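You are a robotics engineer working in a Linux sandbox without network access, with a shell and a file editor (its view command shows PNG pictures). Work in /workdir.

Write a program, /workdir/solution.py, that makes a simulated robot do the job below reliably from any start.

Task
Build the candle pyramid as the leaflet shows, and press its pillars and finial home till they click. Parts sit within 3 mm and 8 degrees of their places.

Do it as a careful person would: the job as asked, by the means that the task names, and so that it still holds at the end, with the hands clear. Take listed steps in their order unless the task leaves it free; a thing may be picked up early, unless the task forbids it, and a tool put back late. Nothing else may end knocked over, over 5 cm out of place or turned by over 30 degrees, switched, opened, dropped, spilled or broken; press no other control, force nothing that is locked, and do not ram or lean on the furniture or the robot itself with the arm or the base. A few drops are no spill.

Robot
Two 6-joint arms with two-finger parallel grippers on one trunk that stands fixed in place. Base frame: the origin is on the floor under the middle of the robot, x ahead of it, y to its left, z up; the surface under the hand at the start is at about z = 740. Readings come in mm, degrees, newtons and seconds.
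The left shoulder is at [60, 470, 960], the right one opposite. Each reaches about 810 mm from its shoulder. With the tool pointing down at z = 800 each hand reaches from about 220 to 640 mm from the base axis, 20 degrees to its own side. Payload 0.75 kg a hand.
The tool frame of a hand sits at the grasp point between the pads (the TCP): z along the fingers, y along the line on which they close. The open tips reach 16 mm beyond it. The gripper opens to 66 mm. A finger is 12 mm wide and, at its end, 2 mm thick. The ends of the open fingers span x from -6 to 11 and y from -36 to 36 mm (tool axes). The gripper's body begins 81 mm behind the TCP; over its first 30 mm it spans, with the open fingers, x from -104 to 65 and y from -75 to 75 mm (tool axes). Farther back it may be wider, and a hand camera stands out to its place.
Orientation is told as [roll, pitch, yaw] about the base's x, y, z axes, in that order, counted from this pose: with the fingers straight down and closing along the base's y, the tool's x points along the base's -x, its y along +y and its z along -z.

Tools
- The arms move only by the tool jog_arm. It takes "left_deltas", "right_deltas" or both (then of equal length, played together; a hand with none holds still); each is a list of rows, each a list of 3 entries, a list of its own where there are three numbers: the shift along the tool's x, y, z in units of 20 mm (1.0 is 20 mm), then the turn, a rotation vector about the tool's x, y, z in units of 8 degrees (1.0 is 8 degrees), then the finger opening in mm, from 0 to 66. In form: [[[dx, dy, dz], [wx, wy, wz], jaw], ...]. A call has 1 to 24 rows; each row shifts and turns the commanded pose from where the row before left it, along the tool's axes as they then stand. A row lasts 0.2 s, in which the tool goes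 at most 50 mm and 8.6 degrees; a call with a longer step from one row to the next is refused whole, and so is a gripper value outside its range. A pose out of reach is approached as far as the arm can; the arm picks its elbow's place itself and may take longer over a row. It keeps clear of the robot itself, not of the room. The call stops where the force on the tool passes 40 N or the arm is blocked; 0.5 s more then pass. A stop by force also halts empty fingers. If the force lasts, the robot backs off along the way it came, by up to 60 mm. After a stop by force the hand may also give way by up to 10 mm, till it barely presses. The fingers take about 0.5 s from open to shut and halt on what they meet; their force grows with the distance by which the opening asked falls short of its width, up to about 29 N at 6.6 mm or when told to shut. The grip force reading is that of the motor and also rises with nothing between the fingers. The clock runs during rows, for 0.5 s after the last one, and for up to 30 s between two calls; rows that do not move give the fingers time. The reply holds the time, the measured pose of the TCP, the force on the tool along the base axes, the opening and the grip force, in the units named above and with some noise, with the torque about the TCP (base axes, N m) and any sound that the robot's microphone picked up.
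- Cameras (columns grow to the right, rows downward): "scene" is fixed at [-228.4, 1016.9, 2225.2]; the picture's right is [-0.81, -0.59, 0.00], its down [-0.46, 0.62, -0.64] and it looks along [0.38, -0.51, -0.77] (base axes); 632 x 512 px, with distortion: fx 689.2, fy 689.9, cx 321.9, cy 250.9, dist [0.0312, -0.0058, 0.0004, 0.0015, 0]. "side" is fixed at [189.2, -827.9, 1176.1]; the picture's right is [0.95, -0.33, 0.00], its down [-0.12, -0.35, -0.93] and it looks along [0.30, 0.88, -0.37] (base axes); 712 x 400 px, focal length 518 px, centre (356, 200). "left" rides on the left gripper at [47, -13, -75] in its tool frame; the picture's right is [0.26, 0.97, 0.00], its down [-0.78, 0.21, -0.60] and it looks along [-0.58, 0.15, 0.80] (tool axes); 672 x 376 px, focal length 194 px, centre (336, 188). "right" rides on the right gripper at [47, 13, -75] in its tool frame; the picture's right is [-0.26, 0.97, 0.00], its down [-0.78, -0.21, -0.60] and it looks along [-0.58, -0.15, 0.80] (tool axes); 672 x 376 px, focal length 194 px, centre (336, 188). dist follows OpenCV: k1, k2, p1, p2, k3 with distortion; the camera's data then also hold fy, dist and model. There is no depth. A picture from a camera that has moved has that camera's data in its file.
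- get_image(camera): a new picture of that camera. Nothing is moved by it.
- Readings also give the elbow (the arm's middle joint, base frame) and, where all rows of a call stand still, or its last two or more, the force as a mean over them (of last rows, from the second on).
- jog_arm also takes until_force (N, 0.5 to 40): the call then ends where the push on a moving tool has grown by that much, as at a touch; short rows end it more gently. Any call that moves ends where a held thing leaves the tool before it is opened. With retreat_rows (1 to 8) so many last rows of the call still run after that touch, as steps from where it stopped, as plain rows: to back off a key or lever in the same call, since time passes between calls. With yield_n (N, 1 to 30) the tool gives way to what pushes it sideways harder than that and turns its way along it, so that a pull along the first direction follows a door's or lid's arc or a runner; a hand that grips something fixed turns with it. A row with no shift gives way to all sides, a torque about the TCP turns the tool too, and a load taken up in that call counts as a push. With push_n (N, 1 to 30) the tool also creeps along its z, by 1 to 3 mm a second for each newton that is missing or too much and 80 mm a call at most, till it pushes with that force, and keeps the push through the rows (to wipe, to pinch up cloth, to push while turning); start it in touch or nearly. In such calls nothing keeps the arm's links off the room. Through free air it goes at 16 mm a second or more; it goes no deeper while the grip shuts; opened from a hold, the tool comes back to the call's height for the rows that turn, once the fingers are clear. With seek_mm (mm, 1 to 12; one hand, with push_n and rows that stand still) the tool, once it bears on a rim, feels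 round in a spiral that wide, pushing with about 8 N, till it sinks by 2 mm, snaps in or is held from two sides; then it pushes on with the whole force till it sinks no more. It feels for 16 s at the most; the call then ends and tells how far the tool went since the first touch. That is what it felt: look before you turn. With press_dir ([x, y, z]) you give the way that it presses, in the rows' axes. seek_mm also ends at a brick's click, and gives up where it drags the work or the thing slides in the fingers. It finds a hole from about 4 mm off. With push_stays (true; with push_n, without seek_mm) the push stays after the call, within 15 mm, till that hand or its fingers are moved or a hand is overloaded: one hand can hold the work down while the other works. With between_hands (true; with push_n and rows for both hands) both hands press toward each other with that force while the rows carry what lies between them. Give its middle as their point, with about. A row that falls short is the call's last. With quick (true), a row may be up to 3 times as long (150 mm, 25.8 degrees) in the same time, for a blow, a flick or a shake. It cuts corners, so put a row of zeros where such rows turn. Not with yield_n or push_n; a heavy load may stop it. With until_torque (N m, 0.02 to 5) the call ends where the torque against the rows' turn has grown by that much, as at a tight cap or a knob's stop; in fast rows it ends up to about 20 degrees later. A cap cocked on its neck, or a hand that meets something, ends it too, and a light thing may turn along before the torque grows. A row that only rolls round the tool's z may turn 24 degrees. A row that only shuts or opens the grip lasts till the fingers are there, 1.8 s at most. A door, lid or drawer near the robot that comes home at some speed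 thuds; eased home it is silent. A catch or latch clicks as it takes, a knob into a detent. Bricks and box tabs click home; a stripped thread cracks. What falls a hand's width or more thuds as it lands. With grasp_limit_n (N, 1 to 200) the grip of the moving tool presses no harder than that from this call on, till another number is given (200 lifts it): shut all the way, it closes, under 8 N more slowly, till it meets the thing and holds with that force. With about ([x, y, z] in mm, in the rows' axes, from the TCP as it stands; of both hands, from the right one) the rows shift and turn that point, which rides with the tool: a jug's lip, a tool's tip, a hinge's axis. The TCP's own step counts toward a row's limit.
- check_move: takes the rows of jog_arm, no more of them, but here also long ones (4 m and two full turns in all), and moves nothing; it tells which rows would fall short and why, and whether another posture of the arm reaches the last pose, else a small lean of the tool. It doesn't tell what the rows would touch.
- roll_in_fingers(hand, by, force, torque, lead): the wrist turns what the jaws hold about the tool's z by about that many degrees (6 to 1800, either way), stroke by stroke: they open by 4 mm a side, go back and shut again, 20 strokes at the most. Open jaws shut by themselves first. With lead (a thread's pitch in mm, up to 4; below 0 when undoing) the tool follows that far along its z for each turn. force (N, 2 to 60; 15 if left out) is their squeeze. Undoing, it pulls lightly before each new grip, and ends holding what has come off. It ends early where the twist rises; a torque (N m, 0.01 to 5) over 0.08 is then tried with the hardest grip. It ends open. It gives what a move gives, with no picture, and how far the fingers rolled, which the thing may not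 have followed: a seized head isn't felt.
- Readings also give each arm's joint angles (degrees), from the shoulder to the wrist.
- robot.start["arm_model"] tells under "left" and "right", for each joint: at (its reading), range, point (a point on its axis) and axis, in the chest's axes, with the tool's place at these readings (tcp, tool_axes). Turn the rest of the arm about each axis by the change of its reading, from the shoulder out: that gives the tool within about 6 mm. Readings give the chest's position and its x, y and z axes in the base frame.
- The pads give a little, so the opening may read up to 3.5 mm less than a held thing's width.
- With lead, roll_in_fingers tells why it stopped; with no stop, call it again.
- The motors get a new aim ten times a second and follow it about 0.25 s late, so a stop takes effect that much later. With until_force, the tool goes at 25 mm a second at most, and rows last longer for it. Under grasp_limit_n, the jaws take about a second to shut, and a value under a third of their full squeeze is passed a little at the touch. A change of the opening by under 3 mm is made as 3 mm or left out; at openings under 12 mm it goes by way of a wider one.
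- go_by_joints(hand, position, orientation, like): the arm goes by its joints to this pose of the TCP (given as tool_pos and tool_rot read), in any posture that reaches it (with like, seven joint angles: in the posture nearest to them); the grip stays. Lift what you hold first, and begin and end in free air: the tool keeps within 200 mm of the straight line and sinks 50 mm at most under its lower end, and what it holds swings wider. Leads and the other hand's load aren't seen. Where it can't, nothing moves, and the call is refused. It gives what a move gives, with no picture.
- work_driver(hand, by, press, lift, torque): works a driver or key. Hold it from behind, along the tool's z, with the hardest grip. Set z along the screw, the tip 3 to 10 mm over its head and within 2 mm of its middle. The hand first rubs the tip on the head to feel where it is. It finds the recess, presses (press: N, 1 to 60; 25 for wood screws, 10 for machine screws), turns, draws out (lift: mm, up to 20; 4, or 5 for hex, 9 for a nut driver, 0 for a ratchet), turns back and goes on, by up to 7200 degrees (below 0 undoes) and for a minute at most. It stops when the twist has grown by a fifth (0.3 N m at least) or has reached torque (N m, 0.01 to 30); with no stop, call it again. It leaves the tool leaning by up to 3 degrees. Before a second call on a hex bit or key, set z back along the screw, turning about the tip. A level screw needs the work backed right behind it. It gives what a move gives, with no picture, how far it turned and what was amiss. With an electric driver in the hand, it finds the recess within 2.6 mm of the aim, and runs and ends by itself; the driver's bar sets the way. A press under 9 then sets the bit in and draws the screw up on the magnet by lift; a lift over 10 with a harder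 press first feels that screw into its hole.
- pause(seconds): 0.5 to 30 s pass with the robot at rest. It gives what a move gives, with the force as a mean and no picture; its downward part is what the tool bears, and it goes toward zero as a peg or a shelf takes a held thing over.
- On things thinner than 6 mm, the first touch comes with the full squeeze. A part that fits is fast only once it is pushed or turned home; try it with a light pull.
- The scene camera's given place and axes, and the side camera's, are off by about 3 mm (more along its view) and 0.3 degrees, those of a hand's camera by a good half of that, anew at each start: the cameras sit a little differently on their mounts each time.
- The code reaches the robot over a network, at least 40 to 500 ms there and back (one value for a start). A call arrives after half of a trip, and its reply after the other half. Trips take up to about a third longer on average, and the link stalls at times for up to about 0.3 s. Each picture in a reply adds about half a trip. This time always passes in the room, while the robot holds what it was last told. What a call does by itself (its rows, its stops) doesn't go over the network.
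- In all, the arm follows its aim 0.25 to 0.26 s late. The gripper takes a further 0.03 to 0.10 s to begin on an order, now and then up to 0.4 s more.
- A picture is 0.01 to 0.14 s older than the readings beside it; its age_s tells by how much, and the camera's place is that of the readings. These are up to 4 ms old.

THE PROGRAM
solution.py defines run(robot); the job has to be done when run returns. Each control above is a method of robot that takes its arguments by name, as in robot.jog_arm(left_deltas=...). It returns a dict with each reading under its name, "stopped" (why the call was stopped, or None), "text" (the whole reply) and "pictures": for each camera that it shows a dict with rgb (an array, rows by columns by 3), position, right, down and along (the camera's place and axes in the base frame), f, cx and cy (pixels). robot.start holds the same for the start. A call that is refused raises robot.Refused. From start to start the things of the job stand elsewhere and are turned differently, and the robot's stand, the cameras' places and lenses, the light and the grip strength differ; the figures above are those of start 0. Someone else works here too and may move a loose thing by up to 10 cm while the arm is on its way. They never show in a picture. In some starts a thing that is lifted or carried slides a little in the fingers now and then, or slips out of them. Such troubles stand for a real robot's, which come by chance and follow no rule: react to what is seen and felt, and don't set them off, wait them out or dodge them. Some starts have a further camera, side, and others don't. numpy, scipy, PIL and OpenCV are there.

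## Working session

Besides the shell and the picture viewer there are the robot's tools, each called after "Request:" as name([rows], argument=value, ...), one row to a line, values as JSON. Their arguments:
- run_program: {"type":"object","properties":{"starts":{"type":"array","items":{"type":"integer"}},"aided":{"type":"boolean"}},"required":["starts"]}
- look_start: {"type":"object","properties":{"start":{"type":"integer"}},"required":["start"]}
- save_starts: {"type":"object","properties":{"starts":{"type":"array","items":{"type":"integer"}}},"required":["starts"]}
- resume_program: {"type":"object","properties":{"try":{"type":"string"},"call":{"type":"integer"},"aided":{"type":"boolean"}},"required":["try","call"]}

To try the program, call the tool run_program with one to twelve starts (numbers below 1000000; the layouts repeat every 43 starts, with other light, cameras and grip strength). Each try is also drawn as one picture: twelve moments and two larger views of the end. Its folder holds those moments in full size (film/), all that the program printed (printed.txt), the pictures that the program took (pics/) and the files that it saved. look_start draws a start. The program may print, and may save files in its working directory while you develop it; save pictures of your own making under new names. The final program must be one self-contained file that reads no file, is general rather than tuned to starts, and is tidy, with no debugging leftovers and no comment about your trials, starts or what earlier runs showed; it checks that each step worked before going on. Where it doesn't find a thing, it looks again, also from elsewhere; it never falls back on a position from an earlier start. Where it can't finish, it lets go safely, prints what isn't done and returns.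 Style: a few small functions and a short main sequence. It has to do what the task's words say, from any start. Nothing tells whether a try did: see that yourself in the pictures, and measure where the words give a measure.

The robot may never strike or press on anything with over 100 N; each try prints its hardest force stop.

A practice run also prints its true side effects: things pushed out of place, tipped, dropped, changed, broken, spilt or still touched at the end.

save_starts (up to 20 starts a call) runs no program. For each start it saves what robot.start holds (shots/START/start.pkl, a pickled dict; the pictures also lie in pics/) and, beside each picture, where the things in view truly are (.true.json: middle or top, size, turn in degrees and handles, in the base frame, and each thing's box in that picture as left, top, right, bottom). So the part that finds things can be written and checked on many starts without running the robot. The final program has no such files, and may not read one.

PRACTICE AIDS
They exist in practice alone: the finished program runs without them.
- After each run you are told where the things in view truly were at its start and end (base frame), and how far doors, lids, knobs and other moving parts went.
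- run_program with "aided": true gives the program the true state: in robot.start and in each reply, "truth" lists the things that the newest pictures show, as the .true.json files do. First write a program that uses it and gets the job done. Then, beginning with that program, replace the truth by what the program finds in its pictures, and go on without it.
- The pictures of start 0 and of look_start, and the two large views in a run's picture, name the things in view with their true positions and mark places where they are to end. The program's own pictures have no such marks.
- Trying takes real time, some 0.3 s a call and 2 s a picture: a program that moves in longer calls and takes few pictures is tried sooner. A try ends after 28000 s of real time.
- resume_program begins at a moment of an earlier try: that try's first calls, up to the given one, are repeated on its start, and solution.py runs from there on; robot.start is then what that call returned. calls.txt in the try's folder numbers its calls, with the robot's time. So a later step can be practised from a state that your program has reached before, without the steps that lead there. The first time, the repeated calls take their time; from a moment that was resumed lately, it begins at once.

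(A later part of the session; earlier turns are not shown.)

View /workdir/v/a.png

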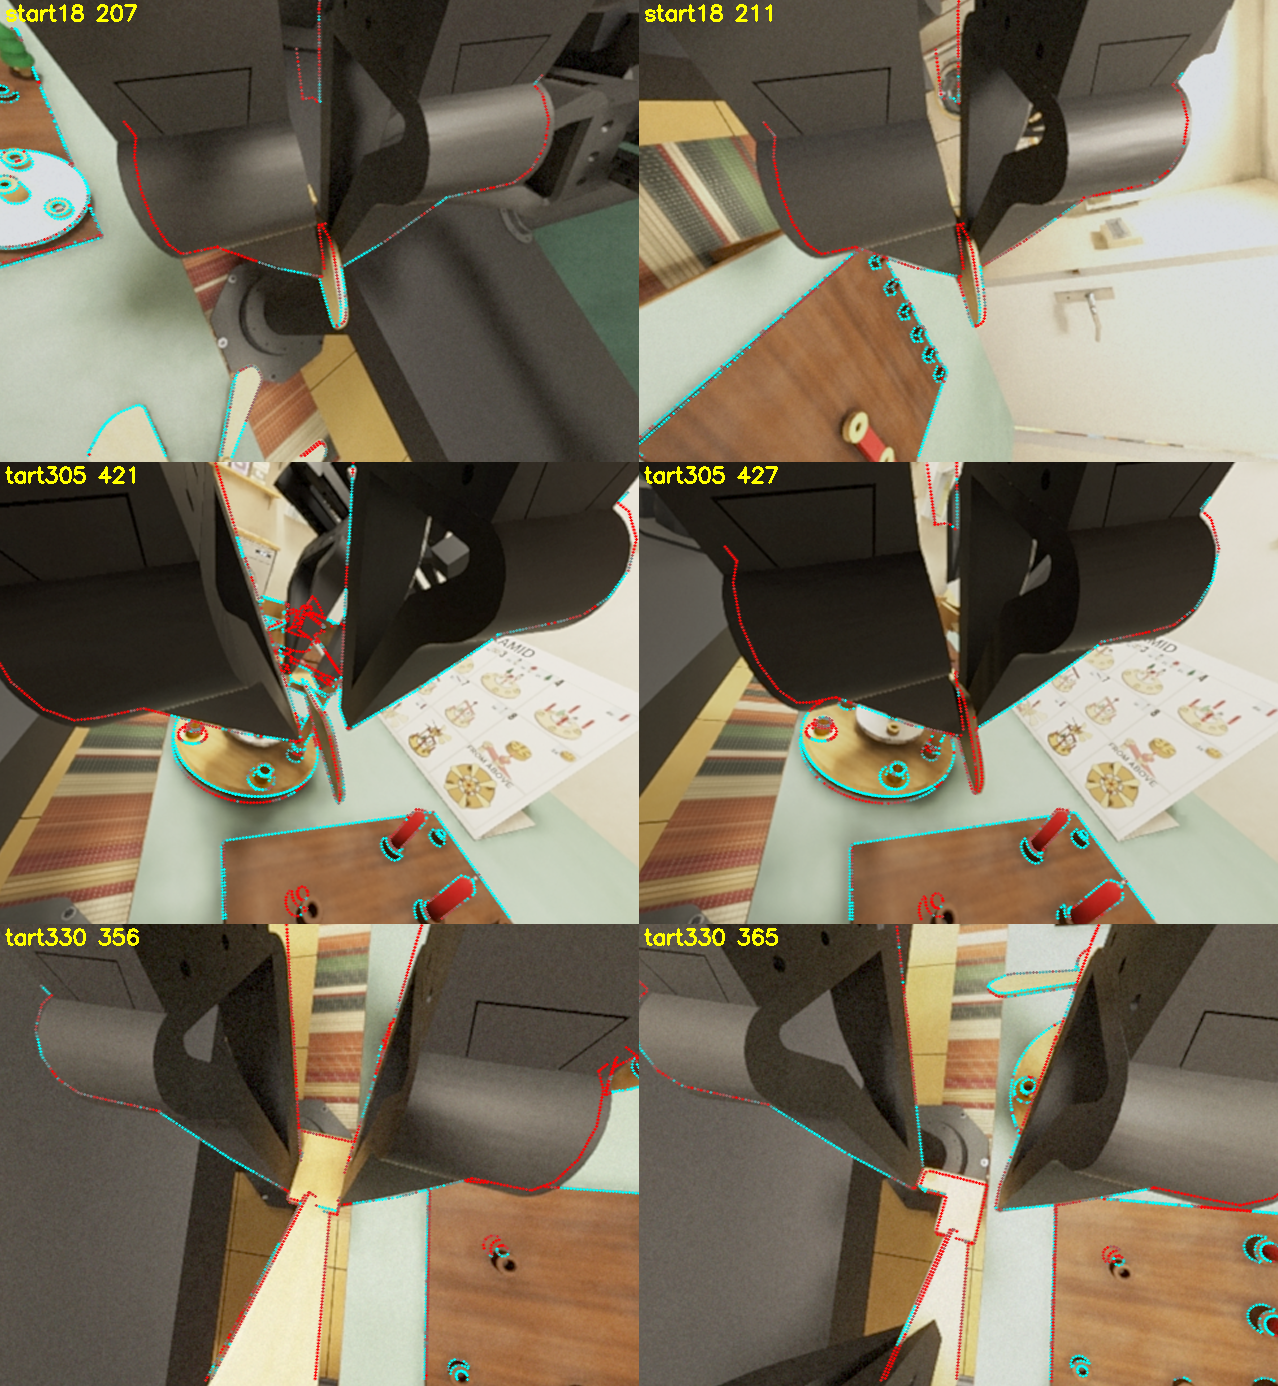

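```bash
cd /workdir; wc -l src/*; cat src/p5_arm*
```

```text
    65 src/p1_geo.py
   117 src/p2_shapes.py
    58 src/p3_parts.txt
   105 src/p3z_nodes.py
   206 src/p4_view.py
   238 src/p5_arm.py
   300 src/p6_fit.py
   330 src/p7_plan.py
   352 src/p8_shop.py
   728 src/p9_skills.py
  2499 total
# ---------------------------------------------------------------- arms

SHOULDERS = {"left": (60, 470, 960), "right": (60, -470, 960)}
JOINT_LOW = np.array([-120, -95, 20, -168, 16, -168])
JOINT_HIGH = np.array([120, 68, 168, 168, 120, 168])
JOINT_SLACK = np.array([5, 1.5, 6, 8, 8, 8])
JOINT_AXES = (2, 1, 1, 0, 1, 0)
UPPER_ARM, FOREARM, HAND = (60, 0, 300), 300, 199.7
STIFFNESS = np.array([43, 265, 227, 78, 37, 10.4])
ARM_MODEL_ERROR = (0.25, 0.25, 0.25, 0.07, 0.07, 0.07)
EMPTY = 1.5


class Trouble(Exception):
    """A step that didn't work out, with the thing that may be elsewhere than it was thought to be."""

    def __init__(self, text, suspect=None):
        super().__init__(text)
        self.suspect = suspect


def joint_frames(q):
    """The frames of the six joints and of the tool, seen from the shoulder."""
    links = (turn("z", q[0]), turn("y", q[1]), shift(*UPPER_ARM) @ turn("y", q[2] - 90),
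             shift(FOREARM) @ turn("x", q[3]), turn("y", q[4]), turn("x", q[5]), shift(HAND) @ turn("y", 90))
    return list(itertools.accumulate(links, np.matmul))


def joint_jacobian(q):
    """The tool's step (mm and degrees) per degree of each joint."""
    *frames, tool = joint_frames(q)
    axes = np.array([F[:3, k] for F, k in zip(frames, JOINT_AXES)])
    levers = tool[:3, 3] - np.array(frames)[:, :3, 3]
    return np.c_[np.radians(np.cross(axes, levers)), axes].T


def joint_solution(T):
    """Joints for tool poses seen from the shoulder, with the wrist bent down (out of reach: a straight arm)."""
    x, y, z = np.moveaxis(T[..., :3, 3] - HAND * T[..., :3, 2], -1, 0)
    upper, offset = math.hypot(*UPPER_ARM), math.atan2(UPPER_ARM[0], UPPER_ARM[2])
    waist, reach = np.arctan2(y, x), np.sqrt(x * x + y * y + z * z)
    lift = np.arccos(np.clip((upper ** 2 + reach ** 2 - FOREARM ** 2) / (2 * upper * reach), -1, 1))
    elbow = np.arccos(np.clip((reach ** 2 - upper ** 2 - FOREARM ** 2) / (2 * upper * FOREARM), -1, 1)) + offset
    shoulder = np.arctan2(np.hypot(x, y), z) - lift - offset
    slope = shoulder + elbow
    along = np.stack([np.cos(waist) * np.sin(slope), np.sin(waist) * np.sin(slope), np.cos(slope)], -1)
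    across = np.stack([-np.sin(waist), np.cos(waist), 0 * waist], -1)
    M = np.stack([along, across, np.cross(along, across)], -2) @ T[..., :3, :3]
    wrist = [np.arctan2(M[..., 1, 2], -M[..., 2, 2]), np.arccos(np.clip(M[..., 0, 2], -1, 1)),
             np.arctan2(M[..., 0, 1], -M[..., 0, 0])]
    return np.degrees(np.stack([waist, shoulder, elbow, *wrist], -1))


def friction_band(q):
    """Middle and half width of the band by which the motors' aim leads the joints (degrees)."""
    _, _, elbow, wrist, pitch, _, tool = joint_frames(q)
    levers = np.array([elbow[:3, 3], wrist[:3, 3] - elbow[:3, 3], 80 * tool[:3, 2]])
    loads = np.cross(UP, levers) / 100
    shoulder_load, elbow_load = np.array([[1, 0.8, 0.3], [0, 0.8, 0.3]]) @ loads @ elbow[:3, 1]
    middle = [0, -0.27 * shoulder_load, -0.15 * elbow_load, -0.6 * loads[2] @ wrist[:3, 0], 0, 0]
    return np.array(middle), np.array([0.11, 0.19 * max(shoulder_load, 1.5), 0.41, 0.08, 0.17, 0.04])


def rows_between(poses, opening):
    """The rows of jog_arm that lead through these tool poses."""
    steps = [step_between(np.eye(4), inverse(A) @ B) for A, B in zip(poses, poses[1:])]
    return [[(s[:3] / 20).tolist(), (s[3:] / 8).tolist(), float(opening)] for s in steps]


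class Linkage(Node):
    """The six joints, whose unknowns are the offsets of their readings."""

    def __init__(self, parent):
        super().__init__(np.eye(4), parent)
        self.q, self.offsets = np.zeros(6), np.zeros(6)

    def spread(self):
        return self.parent.spread() @ joint_jacobian(self.q + self.offsets)

    def correct(self, step):
        self.offsets = self.offsets + step
        self.local = joint_frames(self.q + self.offsets)[-1]


class Arm:
    """An arm with its gripper and camera. Joint values are readings; poses are estimates of the true ones."""

    def __init__(self, robot, side, belief):
        self.robot, self.side, self.belief = robot, side, belief
        self.stand = belief.reset(Node(shift(*SHOULDERS[side])), (5, 5, 5, 0.4, 0.4, 0.4))
        self.linkage = belief.reset(Linkage(self.stand), (0.7, 0.5, 0.5, 3, 3, 3))
        self.tool = belief.reset(Node(np.eye(4), self.linkage), ARM_MODEL_ERROR)
        self.mounts = [inverse(self.read_pose(robot.start)) @ camera_pose(robot.start["pictures"][side])]
        self.camera = belief.reset(Node(self.mounts[0], self.tool), (1.3, 1.3, 1.3, 0.2, 0.2, 0.2))
        self.fingers = [Body(kind, np.eye(4), self.tool) for kind in ("finger", "other finger")]
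        self.palm = Body("palm", np.eye(4), self.tool)
        self.read(robot.start)
        self.opening, self.gain, self.trim = 66.0, 1.0, np.zeros((2, 6))
        self.work = self.held = self.grip = None
        self.slipped, self.setbacks, self.failures = False, 0, []
        self.aim, self.astray = self.q + friction_band(self.q)[0], False

    @property
    def q(self):
        return self.linkage.q

    @property
    def empty(self):
        """Whether the shut fingers hold nothing. Their width doesn't tell that for a thin blade."""
        return self.width < EMPTY and (self.slipped or self.grip.width > 2 * EMPTY)

    def read_pose(self, reply):
        spin = Rotation.from_euler("xyz", reply[self.side + "_tool_rot"], degrees=True).as_matrix()
        return pose(reply[self.side + "_tool_pos"], spin * [-1, 1, -1])

    def read(self, reply):
        self.width, self.force = reply[self.side + "_width"], np.array(reply[self.side + "_contact_force"])
        for finger, sign in zip(self.fingers, (1, -1)):
            finger.local = shift(0, sign * self.width / 2)
        self.reading = self.read_pose(reply)
        self.take_pose(self.reading)

    def take_pose(self, T):
        self.assume(joint_solution(inverse(shift(*SHOULDERS[self.side])) @ T))

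    def assume(self, q):
        self.belief.fade(self.tool, math.exp(-(np.linalg.norm(q - self.q) + 1) / 25), ARM_MODEL_ERROR)
        self.linkage.q = q
        self.linkage.correct(np.zeros(6))

    def pose_at(self, q):
        return self.stand.T @ joint_frames(q + self.linkage.offsets)[-1] @ self.tool.local

    def joints_for(self, T):
        return joint_solution(inverse(self.stand.T) @ T @ inverse(self.tool.local)) - self.linkage.offsets

    def lead(self, q, heading):
        """By how much the aim has to lead joints that move in these directions (-1 to 1)."""
        middle, half = friction_band(q)
        return middle + self.trim[0] + heading * (half + self.trim[1])

    def follow(self, path, speed=230.0, free=True):
        """Go through joint waypoints at about this speed (mm/s). Moves in free air improve the friction model."""
        if (np.minimum(path[-1] - JOINT_LOW, JOINT_HIGH - path[-1]) < -JOINT_SLACK).any():
            raise Trouble("out of reach")
        aims, points = [self.aim], [self.q, *path]
            heading = np.clip((b - a) / 0.05, -1, 1)
            aims += [a + self.lead(a, heading), b + self.lead(b, heading)]
        self.jog(paced(aims, speed))
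        error = points[-1] - self.q
        dev_follow(self, error, heading, free)  #dev
        if free and (self.astray or np.abs(error).max() > 1.5):
            self.aim, self.astray = self.aim - 0.7 * error, False
        elif free:
            self.trim += np.clip(error, -0.4, 0.4) * [0.2 + 0 * heading, 0.06 * heading]

    def slide(self, T, speed=120.0, free=True):
        """Move the tool along a straight line."""
        step = step_between(self.tool.T, T)
        shares = np.linspace(0, 1, 2 + int(np.linalg.norm(step / (15, 15, 15, 6, 6, 6))))[1:]
        self.follow([self.joints_for(nudged(self.tool.T, share * step)) for share in shares], speed, free)

    def push_down(self, forces, give):
        """Push straight down at the fingertips, ever harder, till there is a click or the tool sinks by too much."""
        start, drift = self.tool.T, np.zeros(6)
        for force in forces:
            sunk = start[2, 3] - self.tool.T[2, 3]
            if self.work.clicked or sunk > give:
                break
            q = self.joints_for(shift(0, 0, -sunk) @ start)
            drift += 0.6 * (q - self.q)
            levers = np.degrees(lever(12 * start[:3, 2]) @ joint_jacobian(q + self.linkage.offsets))[2] / 1000
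            bend = np.degrees(-force * levers / STIFFNESS)
            aims = paced([self.aim, q + drift + bend + self.lead(q, np.tanh(3 * bend))], 70)
            self.jog(aims + aims[-1:] * 2)
            log("  push", force, "bend", bend, "force", self.force, "moved", step_between(start, self.tool.T), "dq", self.q - q, self.width)  #dev
        self.follow([self.q], 90, free=False)

    def jog(self, aims):
        """Send the motors through these aims, one row each."""
        for k in range(0, len(aims), 24):
            poses = [joint_frames(q)[-1] for q in [self.aim, *aims[k:k + 24]]]
            try:
                reply = self.robot.jog_arm(**{self.side + "_deltas": rows_between(poses, self.opening)})
            except self.robot.Refused as refusal:
                raise Trouble(str(refusal)) from refusal
            self.aim = aims[k:k + 24][-1]
            if self.work and re.search("heard:.*(snap|click)", reply["text"]):
                self.work.clicked = True
            self.read(reply)
            if reply["stopped"] or "out of reach" in reply["text"]:
                middle, half = friction_band(self.q)
                self.aim, self.astray = self.q + np.clip(0, middle - half, middle + half), True
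                self.slipped |= "left the tool" in reply["text"]
                raise Trouble(reply["stopped"] or "out of reach")

    def set_opening(self, opening):
        self.opening = opening
        self.jog([self.aim] * 2)

    def picture(self):
        picture = self.robot.get_image(camera=self.side)["pictures"][self.side]
        self.mounts.append(inverse(self.reading) @ camera_pose(picture))
        mount = nudged(self.mounts[0], np.mean([step_between(self.mounts[0], M) for M in self.mounts], 0))
        self.take_pose(camera_pose(picture) @ inverse(mount))
        return picture

    def view(self, picture, q):
        """The view of a picture that was taken at these joints."""
        view = View(picture, self.gain)
        view.arm, view.q = self, q
        return self.place(view)

    def place(self, view):
        """Give a view the pose that is now believed for it, with the fingers and what they hold."""
        now = self.tool.T
        then = self.pose_at(view.q) @ inverse(now)
        view.T = then @ self.camera.T
        view.hand = [Body(body.kind, then @ body.T) for body in self.fingers + [self.held] if body]
        return view


def paced(points, speed, swing=7.8):
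    """Joint values, one per row, along straight joint paths through the points, with a soft start and end."""
    dense = np.vstack([points[0]] + [np.linspace(a, b, 2 + int(np.abs(b - a).max() / 6))[1:]
                                     for a, b in zip(points, points[1:])])
    poses = [joint_frames(q)[-1] for q in dense]
    steps = np.array([step_between(A, B) for A, B in zip(poses, poses[1:])])
    effort = np.max([np.linalg.norm(steps[:, :3], axis=1) / (0.2 * speed), np.linalg.norm(steps[:, 3:], axis=1) / swing,
                     np.abs(np.diff(dense, axis=0)).max(1) / 12], 0)
    ends = np.r_[0, np.cumsum(effort + 1e-6)]
    count = math.ceil(ends[-1] + 1)
    shares = np.r_[0.5, np.ones(count - 2), 0.5]
    at = np.cumsum(shares) / shares.sum() * ends[-1]
    return list(np.array([np.interp(at, ends, column) for column in dense.T]).T)
```

```bash
cd /workdir; cat src/p8_shop*
```

```text
# ---------------------------------------------------------------- the workshop

LOOSE_KINDS = ["base", "turntable", "hub"] + ["vane"] * 6 + ["fir", "toadstool", "snowman", "finial"]
ON_STANDS = {
    "right board": [("candle", shift(*at)) for at in CANDLE_STANDS] + [("pillar", shift(*at)) for at in PILLAR_STANDS]
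    + [("spindle", shift(*SPINDLE_STAND))],
    "left board": [("yoke", shift(0, 0, 8))],
}
SURVEY = [(370, 155, 945, -15, -10), (330, 165, 945, -30, 0), (500, 240, 945, -100, -35),
          (550, 430, 950, -105, -20), (385, 570, 945, -90, 25), (315, 550, 945, -65, 50)]
PARKED = (300, 500, 990, -20, 10)
LEAFLET_FOOT = 5.0
FLAT = (10, 10, 0.05, 0.02, 0.02, 3)
ROUGHLY = (2.5, 2.5, 1, 3, 3, 3)
NUDGE = (5, 5, 2, 8, 8, 8)
SLIP = (4, 0.4, 6, 3, 12, 3)
SEEN, BORNE_OUT, WELL_BORNE_OUT = 18, 0.27, 0.42


def own_side(arm, x, y, z, heading, tilt):
    """The tool pose that is given for the left arm, mirrored for the right one."""
    sign = 1 if arm.side == "left" else -1
    return tool_pose(x, sign * y, z, sign * heading, tilt)


def laid_flat(T):
    return shift(*T[:2, 3], TABLE_Z) @ turn("z", bearing(T[:3, 0]))


def pooled(scores, bodies):
    """How many edge points of these bodies a view should show, and the share that it bears out."""
    counts, shares = np.array([scores.get(body, (0, 0.0)) for body in bodies]).T
    return counts.sum(), counts @ shares / max(counts.sum(), 1)


@contextlib.contextmanager
def turned_by(body, angle):
    before = body.local
    body.local = before @ turn("z", angle)
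    try:
        yield
    finally:
        body.local = before


class Workshop:
    """The two arms, and what is known of the things on the table."""

    def __init__(self, robot):
        self.belief = Belief()
        self.arms = [Arm(robot, side, self.belief) for side in ("right", "left")]
        self.things, self.missing, self.outline = [], [], None

    @property
    def bodies(self):
        """The things whose places are known."""
        return [body for body in self.things if not any(link in self.missing for link in body.lineage())]

    def all(self, kind):
        return [body for body in self.things if body.kind == kind]

    def one(self, kind):
        return self.all(kind)[0]

    def other(self, arm):
        return self.arms[1 - self.arms.index(arm)]

    def around(self, arm):
        """All that an arm's camera may see."""
        return self.bodies + arm.fingers + self.other(arm).fingers + [self.other(arm).palm]

    def obstacles(self, *without):
        """All known things but these, and what sits on them."""
        return Obstacles([body for body in self.bodies if not any(link in without for link in body.lineage())])

    def in_the_way(self, arm):
        """All that a hand and its load have to keep clear of."""
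        return Obstacles([body for body in self.around(arm) if body.parent is not arm.tool])

    def settle(self, body, parent, T, sigma, frame=None):
        """Take a thing to be at this pose, on this parent."""
        self.belief.attach(body, parent, T, sigma, frame)
        if body in self.missing:
            self.missing.remove(body)
        if body not in self.things:
            self.things.append(body)
        return body

    def lose(self, body):
        body.local, body.parent, body.seat, body.clicked = body.T, None, None, False
        if body not in self.missing:
            self.missing.append(body)

    def travel(self, arm, T, opening=None):
        """Move a hand to a pose round the known things, after the other one has got out of the way."""
        other = self.other(arm)
        if abs(other.tool.T[1, 3]) < 420 and not other.held:
            self.go(other, own_side(other, *PARKED))
        if opening is not None:
            arm.opening = opening
        self.go(arm, T)

    def go(self, arm, T):
        goal = arm.joints_for(T)
        path = Way(arm, goal, self.in_the_way(arm)).path()
        if path is None:
            raise Trouble("no free way")
        arm.follow(path)

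    def fit(self, view, wanted):
        """Correct the belief by a view of these bodies; returns how well it shows each of them."""
        bodies = self.around(view.arm)
        refine(self.belief, view, view.arm.camera, bodies, wanted)
        return matches(view, bodies, wanted)

    def look(self, arm):
        """Take a picture and correct the belief by the things that are where they were thought to be."""
        view = arm.view(arm.picture(), arm.q)
        wanted = [body for body in self.bodies if body.kind != "leaflet"
                  and np.linalg.norm(body.middle - view.T[:3, 3]) < 300 + body.shape.radius] + arm.fingers
        saved = self.belief.save()
        view.scores = self.fit(view, wanted)
        doubted = [body for body, (count, share) in view.scores.items() if count >= SEEN and share < BORNE_OUT]
        if doubted:
            self.belief.restore(saved)
            self.fit(view, [body for body in wanted if body not in doubted])
            view.scores = matches(view, self.around(arm), wanted)
        dev_look(self, arm, view, doubted)  #dev
        return view

    def family(self, body):
        """A body and all that it carries."""
        return [other for other in self.bodies if body in other.lineage()] or [body]

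    def confirm(self, view, body, sigma, frame=None):
        """Whether a view doesn't speak against a body, if need be after letting it have moved within these spreads."""
        count, share = pooled(view.scores, self.family(body))
        if count < SEEN or share > WELL_BORNE_OUT:
            return True
        return self.try_moved(view, body, np.eye(4), sigma, frame) or share > BORNE_OUT

    def try_moved(self, view, body, change, sigma, frame=None):
        """Take a body to have moved by about this change, if the view then fits clearly better."""
        family = self.family(body)
        saved, before = self.belief.save(), pooled(view.scores, family)[1]
        body.local = body.local @ change
        self.belief.loosen(body, sigma, frame)
        scores = self.fit(view, family)
        count, share = pooled(scores, family)
        log("moved?", body.kind, count, round(before, 2), "->", round(share, 2), "YES" * int(share > max(before + 0.04, 0.31) + 4 / (count + 1)), step_between(saved[1][self.belief.nodes.index(body)]["local"], body.local))  #dev
        if share > max(before + 0.04, 0.31) + 4 / (count + 1):
            view.scores.update(scores)
            return True
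        self.belief.restore(saved)
        view.T = view.arm.camera.T
        return False

    def follow_spin(self, view, body):
        """Find out whether a round body has spun; by whole steps of its pattern only if what it carries is missed."""
        family, period = self.family(body), PERIODS[body.kind]

        def scores(yaw):
            with turned_by(body, yaw):
                return matches(view, self.around(view.arm), family, 2.0).values()

        def shown(yaw):
            return sum(count * (share - 0.3) for count, share in scores(yaw))
        count, share = pooled(view.scores, family)
        if count >= SEEN and share < 0.55:
            yaw = max(range(-period // 2, period // 2, 5), key=shown)
            if len(family) > 1 and any(count > 3 * SEEN and share < 0.25 for count, share in scores(yaw)):
                yaw = max(range(yaw, yaw + 360, period), key=shown)
            if yaw:
                self.try_moved(view, body, turn("z", yaw), (0.3, 0.3, 0.1, 0.5, 0.5, 3))

    def track(self, view, body):
        """Whether a view bears out a body, after allowing for it and what carries it to have shifted or turned."""
        for arm in self.arms:
            if arm.held is body:
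                return self.confirm(view, body, SLIP if arm is view.arm else np.maximum(SLIP, 4), arm.tool.T @ arm.grip.pads)
        root = body.lineage()[-1]
        steady = root.kind not in SUPPORTS or self.confirm(view, root, np.multiply(FLAT, 0.7))
        for link in body.lineage():
            if link.kind in ("turntable", "hub") or self.family(link) == self.all("base"):
                self.follow_spin(view, link)
        if body.kind in SUPPORTS or pooled(view.scores, self.family(body))[0] < SEEN:
            return steady
        return self.confirm(view, body, np.multiply(NUDGE, 0.5 if body.parent else 1), shift(*body.middle))

    def turn_round(self, view, body):
        """Whether a view shows a loose thing to lie the other way round; if so, it is taken to lie that way."""
        if body.parent or body.kind not in TWINS:
            return False
        others, views = [other for other in self.bodies if other is not body], self.placed([view])
        same, score = best_fit(body.kind, [body.T], views, others)
        found, score = better_twin(same, score, views, others, 0.25)
        if found is same or score < GOOD_FIT:
            return False
        self.settle(body, None, found.T, ROUGHLY, shift(*found.middle))
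        return True

    def look_at(self, point, distance, arms=None):
        """Views of a point from several sides, each as soon as it is taken."""
        for arm in arms or [min(self.arms, key=lambda arm: np.linalg.norm(arm.stand.T[:3, 3] - point))]:
            for swing, tilt in ((-45, 5), (0, -15), (45, 5)):
                T = tool_pose(0, 0, 0, bearing(point - arm.stand.T[:3, 3]) + swing, tilt)
                stops = [shift(*point - T[:3, :3] @ [-0.7 * way, 0, 0.7 * way] + UP * rise) @ T
                         for way, rise in ((distance, 0), (distance, 50), (1.5 * distance, 0), (distance, 110))]
                obstacles = self.obstacles(arm.held)
                stop = next((T for T in stops if strain(arm.joints_for(T)) < 3 and hand_clearance(arm, T, obstacles) > 20), None)
                if stop is not None:
                    with contextlib.suppress(Trouble):
                        self.travel(arm, stop, None if arm.held else 66)
                        yield self.look(arm)

    def look_across(self, arm, point):
        """The other hand's view of a point near a hand, from across that hand's line of sight; None if there is none."""
        other, obstacles = self.other(arm), self.in_the_way(self.other(arm))
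        sight, stops, costs = bearing(point - arm.camera.T[:3, 3]), [], []
        for heading, slope, distance, swing, tilt in itertools.product(
                range(0, 360, 15), (25, 35, 45), (170, 210, 260), (-40, -20, 0, 20, 40), (0, 20, 40)):
            eye = point - distance * tool_pose(0, 0, 0, heading, 90 - slope)[:3, 2]
            stops.append(tool_pose(*eye, heading + swing, tilt) @ shift(*-other.camera.local[:3, 3]))
            costs.append(distance / 60 + abs(swing) / 40 + 5 * math.cos(math.radians(heading - sight)) ** 2)

        def hindrance(k):
            line = np.linspace(point, apply(stops[k], other.camera.local[:3, 3]), 60)[7:]
            free = all(body.shape.gaps(apply(inverse(body.T), line), 3).min() > 2
                       for body in self.around(other) if body not in [arm.held] + other.fingers)
            free &= hand_shape(66).gaps(apply(inverse(stops[k]), line[np.linalg.norm(line - line[-1], axis=1) > 30])).min() > 6
            return 0.0 if free and hand_clearance(other, stops[k] @ shift(-15, 0, 15), obstacles) > 20 \
                and hand_clearance(other, stops[k], obstacles) > 20 else np.inf
        cost, k = cheapest(costs + strain(other.joints_for(np.array(stops))), hindrance, 1)
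        log("  across", round(cost, 1), k is not None and (round(bearing(point - apply(stops[k], other.camera.local[:3, 3])) - sight), stops[k][:3, 3].round()))  #dev
        if cost > 9:
            return None
        if np.linalg.norm(other.tool.T[:3, 3] - stops[k][:3, 3]) > 10:
            other.opening = 66
            self.go(other, stops[k])
        return self.look(other)

    def look_again(self, body):
        """Look from several sides where a thing last was; if it is gone, search the table round there."""
        x, y = np.clip(body.middle[:2], (280, -520), (620, 520))
        root, views = body.lineage()[-1], []
        for view in self.look_at(np.array([x, y, TABLE_Z if body in self.missing else body.middle[2]]), 200):
            views.append(view)
            if view.scores.get(body, (0,))[0] >= SEEN and self.track(view, body):
                return
        if views:
            self.lose(body if any(pooled(view.scores, self.family(root))[1] > 0.2 for view in views) else root)
            self.search(views, (x - 200, x + 200, y - 200, y + 200))

    def find_missing(self):
        """Search all over the table for the missing things; returns whether none is left missing."""
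        for distance in (200, 140):
            if self.missing:
                spots = [(x, y, TABLE_Z) for y in (-400, -150, 150, 400) for x in (350, 560)]
                self.search([view for spot in spots for view in self.look_at(np.array(spot), distance)])
        return not self.missing

    def survey(self, offset):
        """Look over the table with both hands, calibrate the arms and find the things."""
        self.things = [Body(kind, np.eye(4)) for kind in LOOSE_KINDS]
        self.missing = list(self.things)
        right, left = self.arms
        left.follow([left.joints_for(own_side(left, 330, 260, 1000, -30, 0))])
        views = []
        for arm in self.arms:
            shots = []
            for stop in SURVEY:
                arm.follow([arm.joints_for(own_side(arm, *np.add(stop, offset)))])
                shots.append((arm.picture(), arm.q))
            arm.gain = table_gain([picture for picture, _ in shots])
            views += [arm.view(*shot) for shot in shots]
        for arm in self.arms:
            self.find_board(arm, [view for view in views if view.arm is arm])
        self.outline = Sweep(self.placed(views), self.bodies, (100, 900, -900, 900), 1).table_outline()
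        self.search([view for view in views if view.arm is left], (200, 800, -300, 340), ["base"])
        for view in views[::-1]:
            own = self.one(view.arm.side + " board")
            self.refit(view, [body for body in self.bodies if own not in body.lineage()])
        self.find_leaflet(self.placed(views))
        self.find_standing_vanes(views)
        self.search(views)

    def refit(self, view, wanted):
        """Correct the belief by an earlier view."""
        now = view.arm.q
        view.arm.assume(view.q)
        scores = self.fit(view, wanted)
        view.arm.assume(now)
        return scores

    @staticmethod
    def placed(views):
        return [view.arm.place(view) for view in views]

    def find_board(self, arm, views):
        """Find the board on an arm's side, and calibrate the arm on it."""
        kind = arm.side + " board"
        area = (200, 780, 0, 640) if arm.side == "left" else (200, 780, -660, 0)
        board = Body(kind, np.eye(4))
        for body in [board] + [Body(part, at, board) for part, at in ON_STANDS[kind]]:
            self.settle(body, body.parent, body.T, (0.4, 0.4, 0.1, 0.7, 0.7, 0.5))
        saved = self.belief.save()
        for T in Sweep(views, [], area, 3).guesses(kind, 4):
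            self.belief.restore(saved)
            self.settle(board, None, T, np.multiply(FLAT, (2, 2, 1, 1, 1, 1.7)))
            scores = [pooled(self.refit(view, self.family(board) + arm.fingers), self.family(board)) for view in views]
            log(kind, [round(share, 2) for _, share in scores])  #dev
            if np.median([share for _, share in scores]) > 0.33:
                return
        self.belief.restore(saved)
        raise Trouble(f"the {kind} isn't in sight")

    def find_leaflet(self, views):
        guess = Sweep(views, self.bodies, (520, 920, -350, 400)).guesses("leaflet", 1)[0]
        guesses = [shift(x, 0, LEAFLET_FOOT) @ laid_flat(guess) @ turn("z", share * bearing(guess[:3, 0]))
                   for x in (0, -15, -30) for share in (0, -1)]
        self.things.append(best_fit("leaflet", guesses, views, self.bodies)[0])

    def find_standing_vanes(self, views):
        board = self.one("left board")
        for vane, stand in zip(self.all("vane"), VANE_STANDS):
            found, score = best_fit("vane", [board.T @ stand], views, self.bodies)
            log("stand", round(score, 2), step_between(np.eye(4), inverse(board.T @ stand) @ found.T))  #dev
            if score > GOOD_FIT and np.abs(step_between(board.T @ stand, found.T)).max() < 8:
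                self.settle(vane, board, board.T @ stand, (1, 0.5, 1.2, 2, 2, 2))

    def on_table(self, xy, margin):
        """Whether places lie on the table, in front of the leaflet."""
        free = depth_inside(self.outline, xy) > margin
        for leaflet in self.all("leaflet"):
            x, y = np.moveaxis((xy - leaflet.T[:2, 3]) @ leaflet.T[:2, :2], -1, 0)
            free &= (x < -margin) | (np.abs(y) > 215 + margin)
        return free

    def search(self, views, area=SEARCH_AREA, kinds=None):
        """Look for the missing things in these views."""
        sweep = Sweep(self.placed(views), self.bodies, area)
        for body in [body for body in self.missing if kinds is None or body.kind in kinds]:
            sweep.allowed = self.on_table(sweep.xy, 80 if body.kind == "base" else 0)
            found = sweep.locate(body.kind, views, self.bodies)
            log("found", body.kind, found and found.middle.round(), found and found.T[2, :3].round(2))  #dev
            if found and body.kind in SUPPORTS:
                flipped = found.T[:3, 0] @ body.T[:3, 0] < 0
                self.settle(body, None, laid_flat(found.T) @ turn("z", 180 * flipped), FLAT)
            elif found:
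                self.settle(body, None, found.T, ROUGHLY, shift(*found.middle))
```

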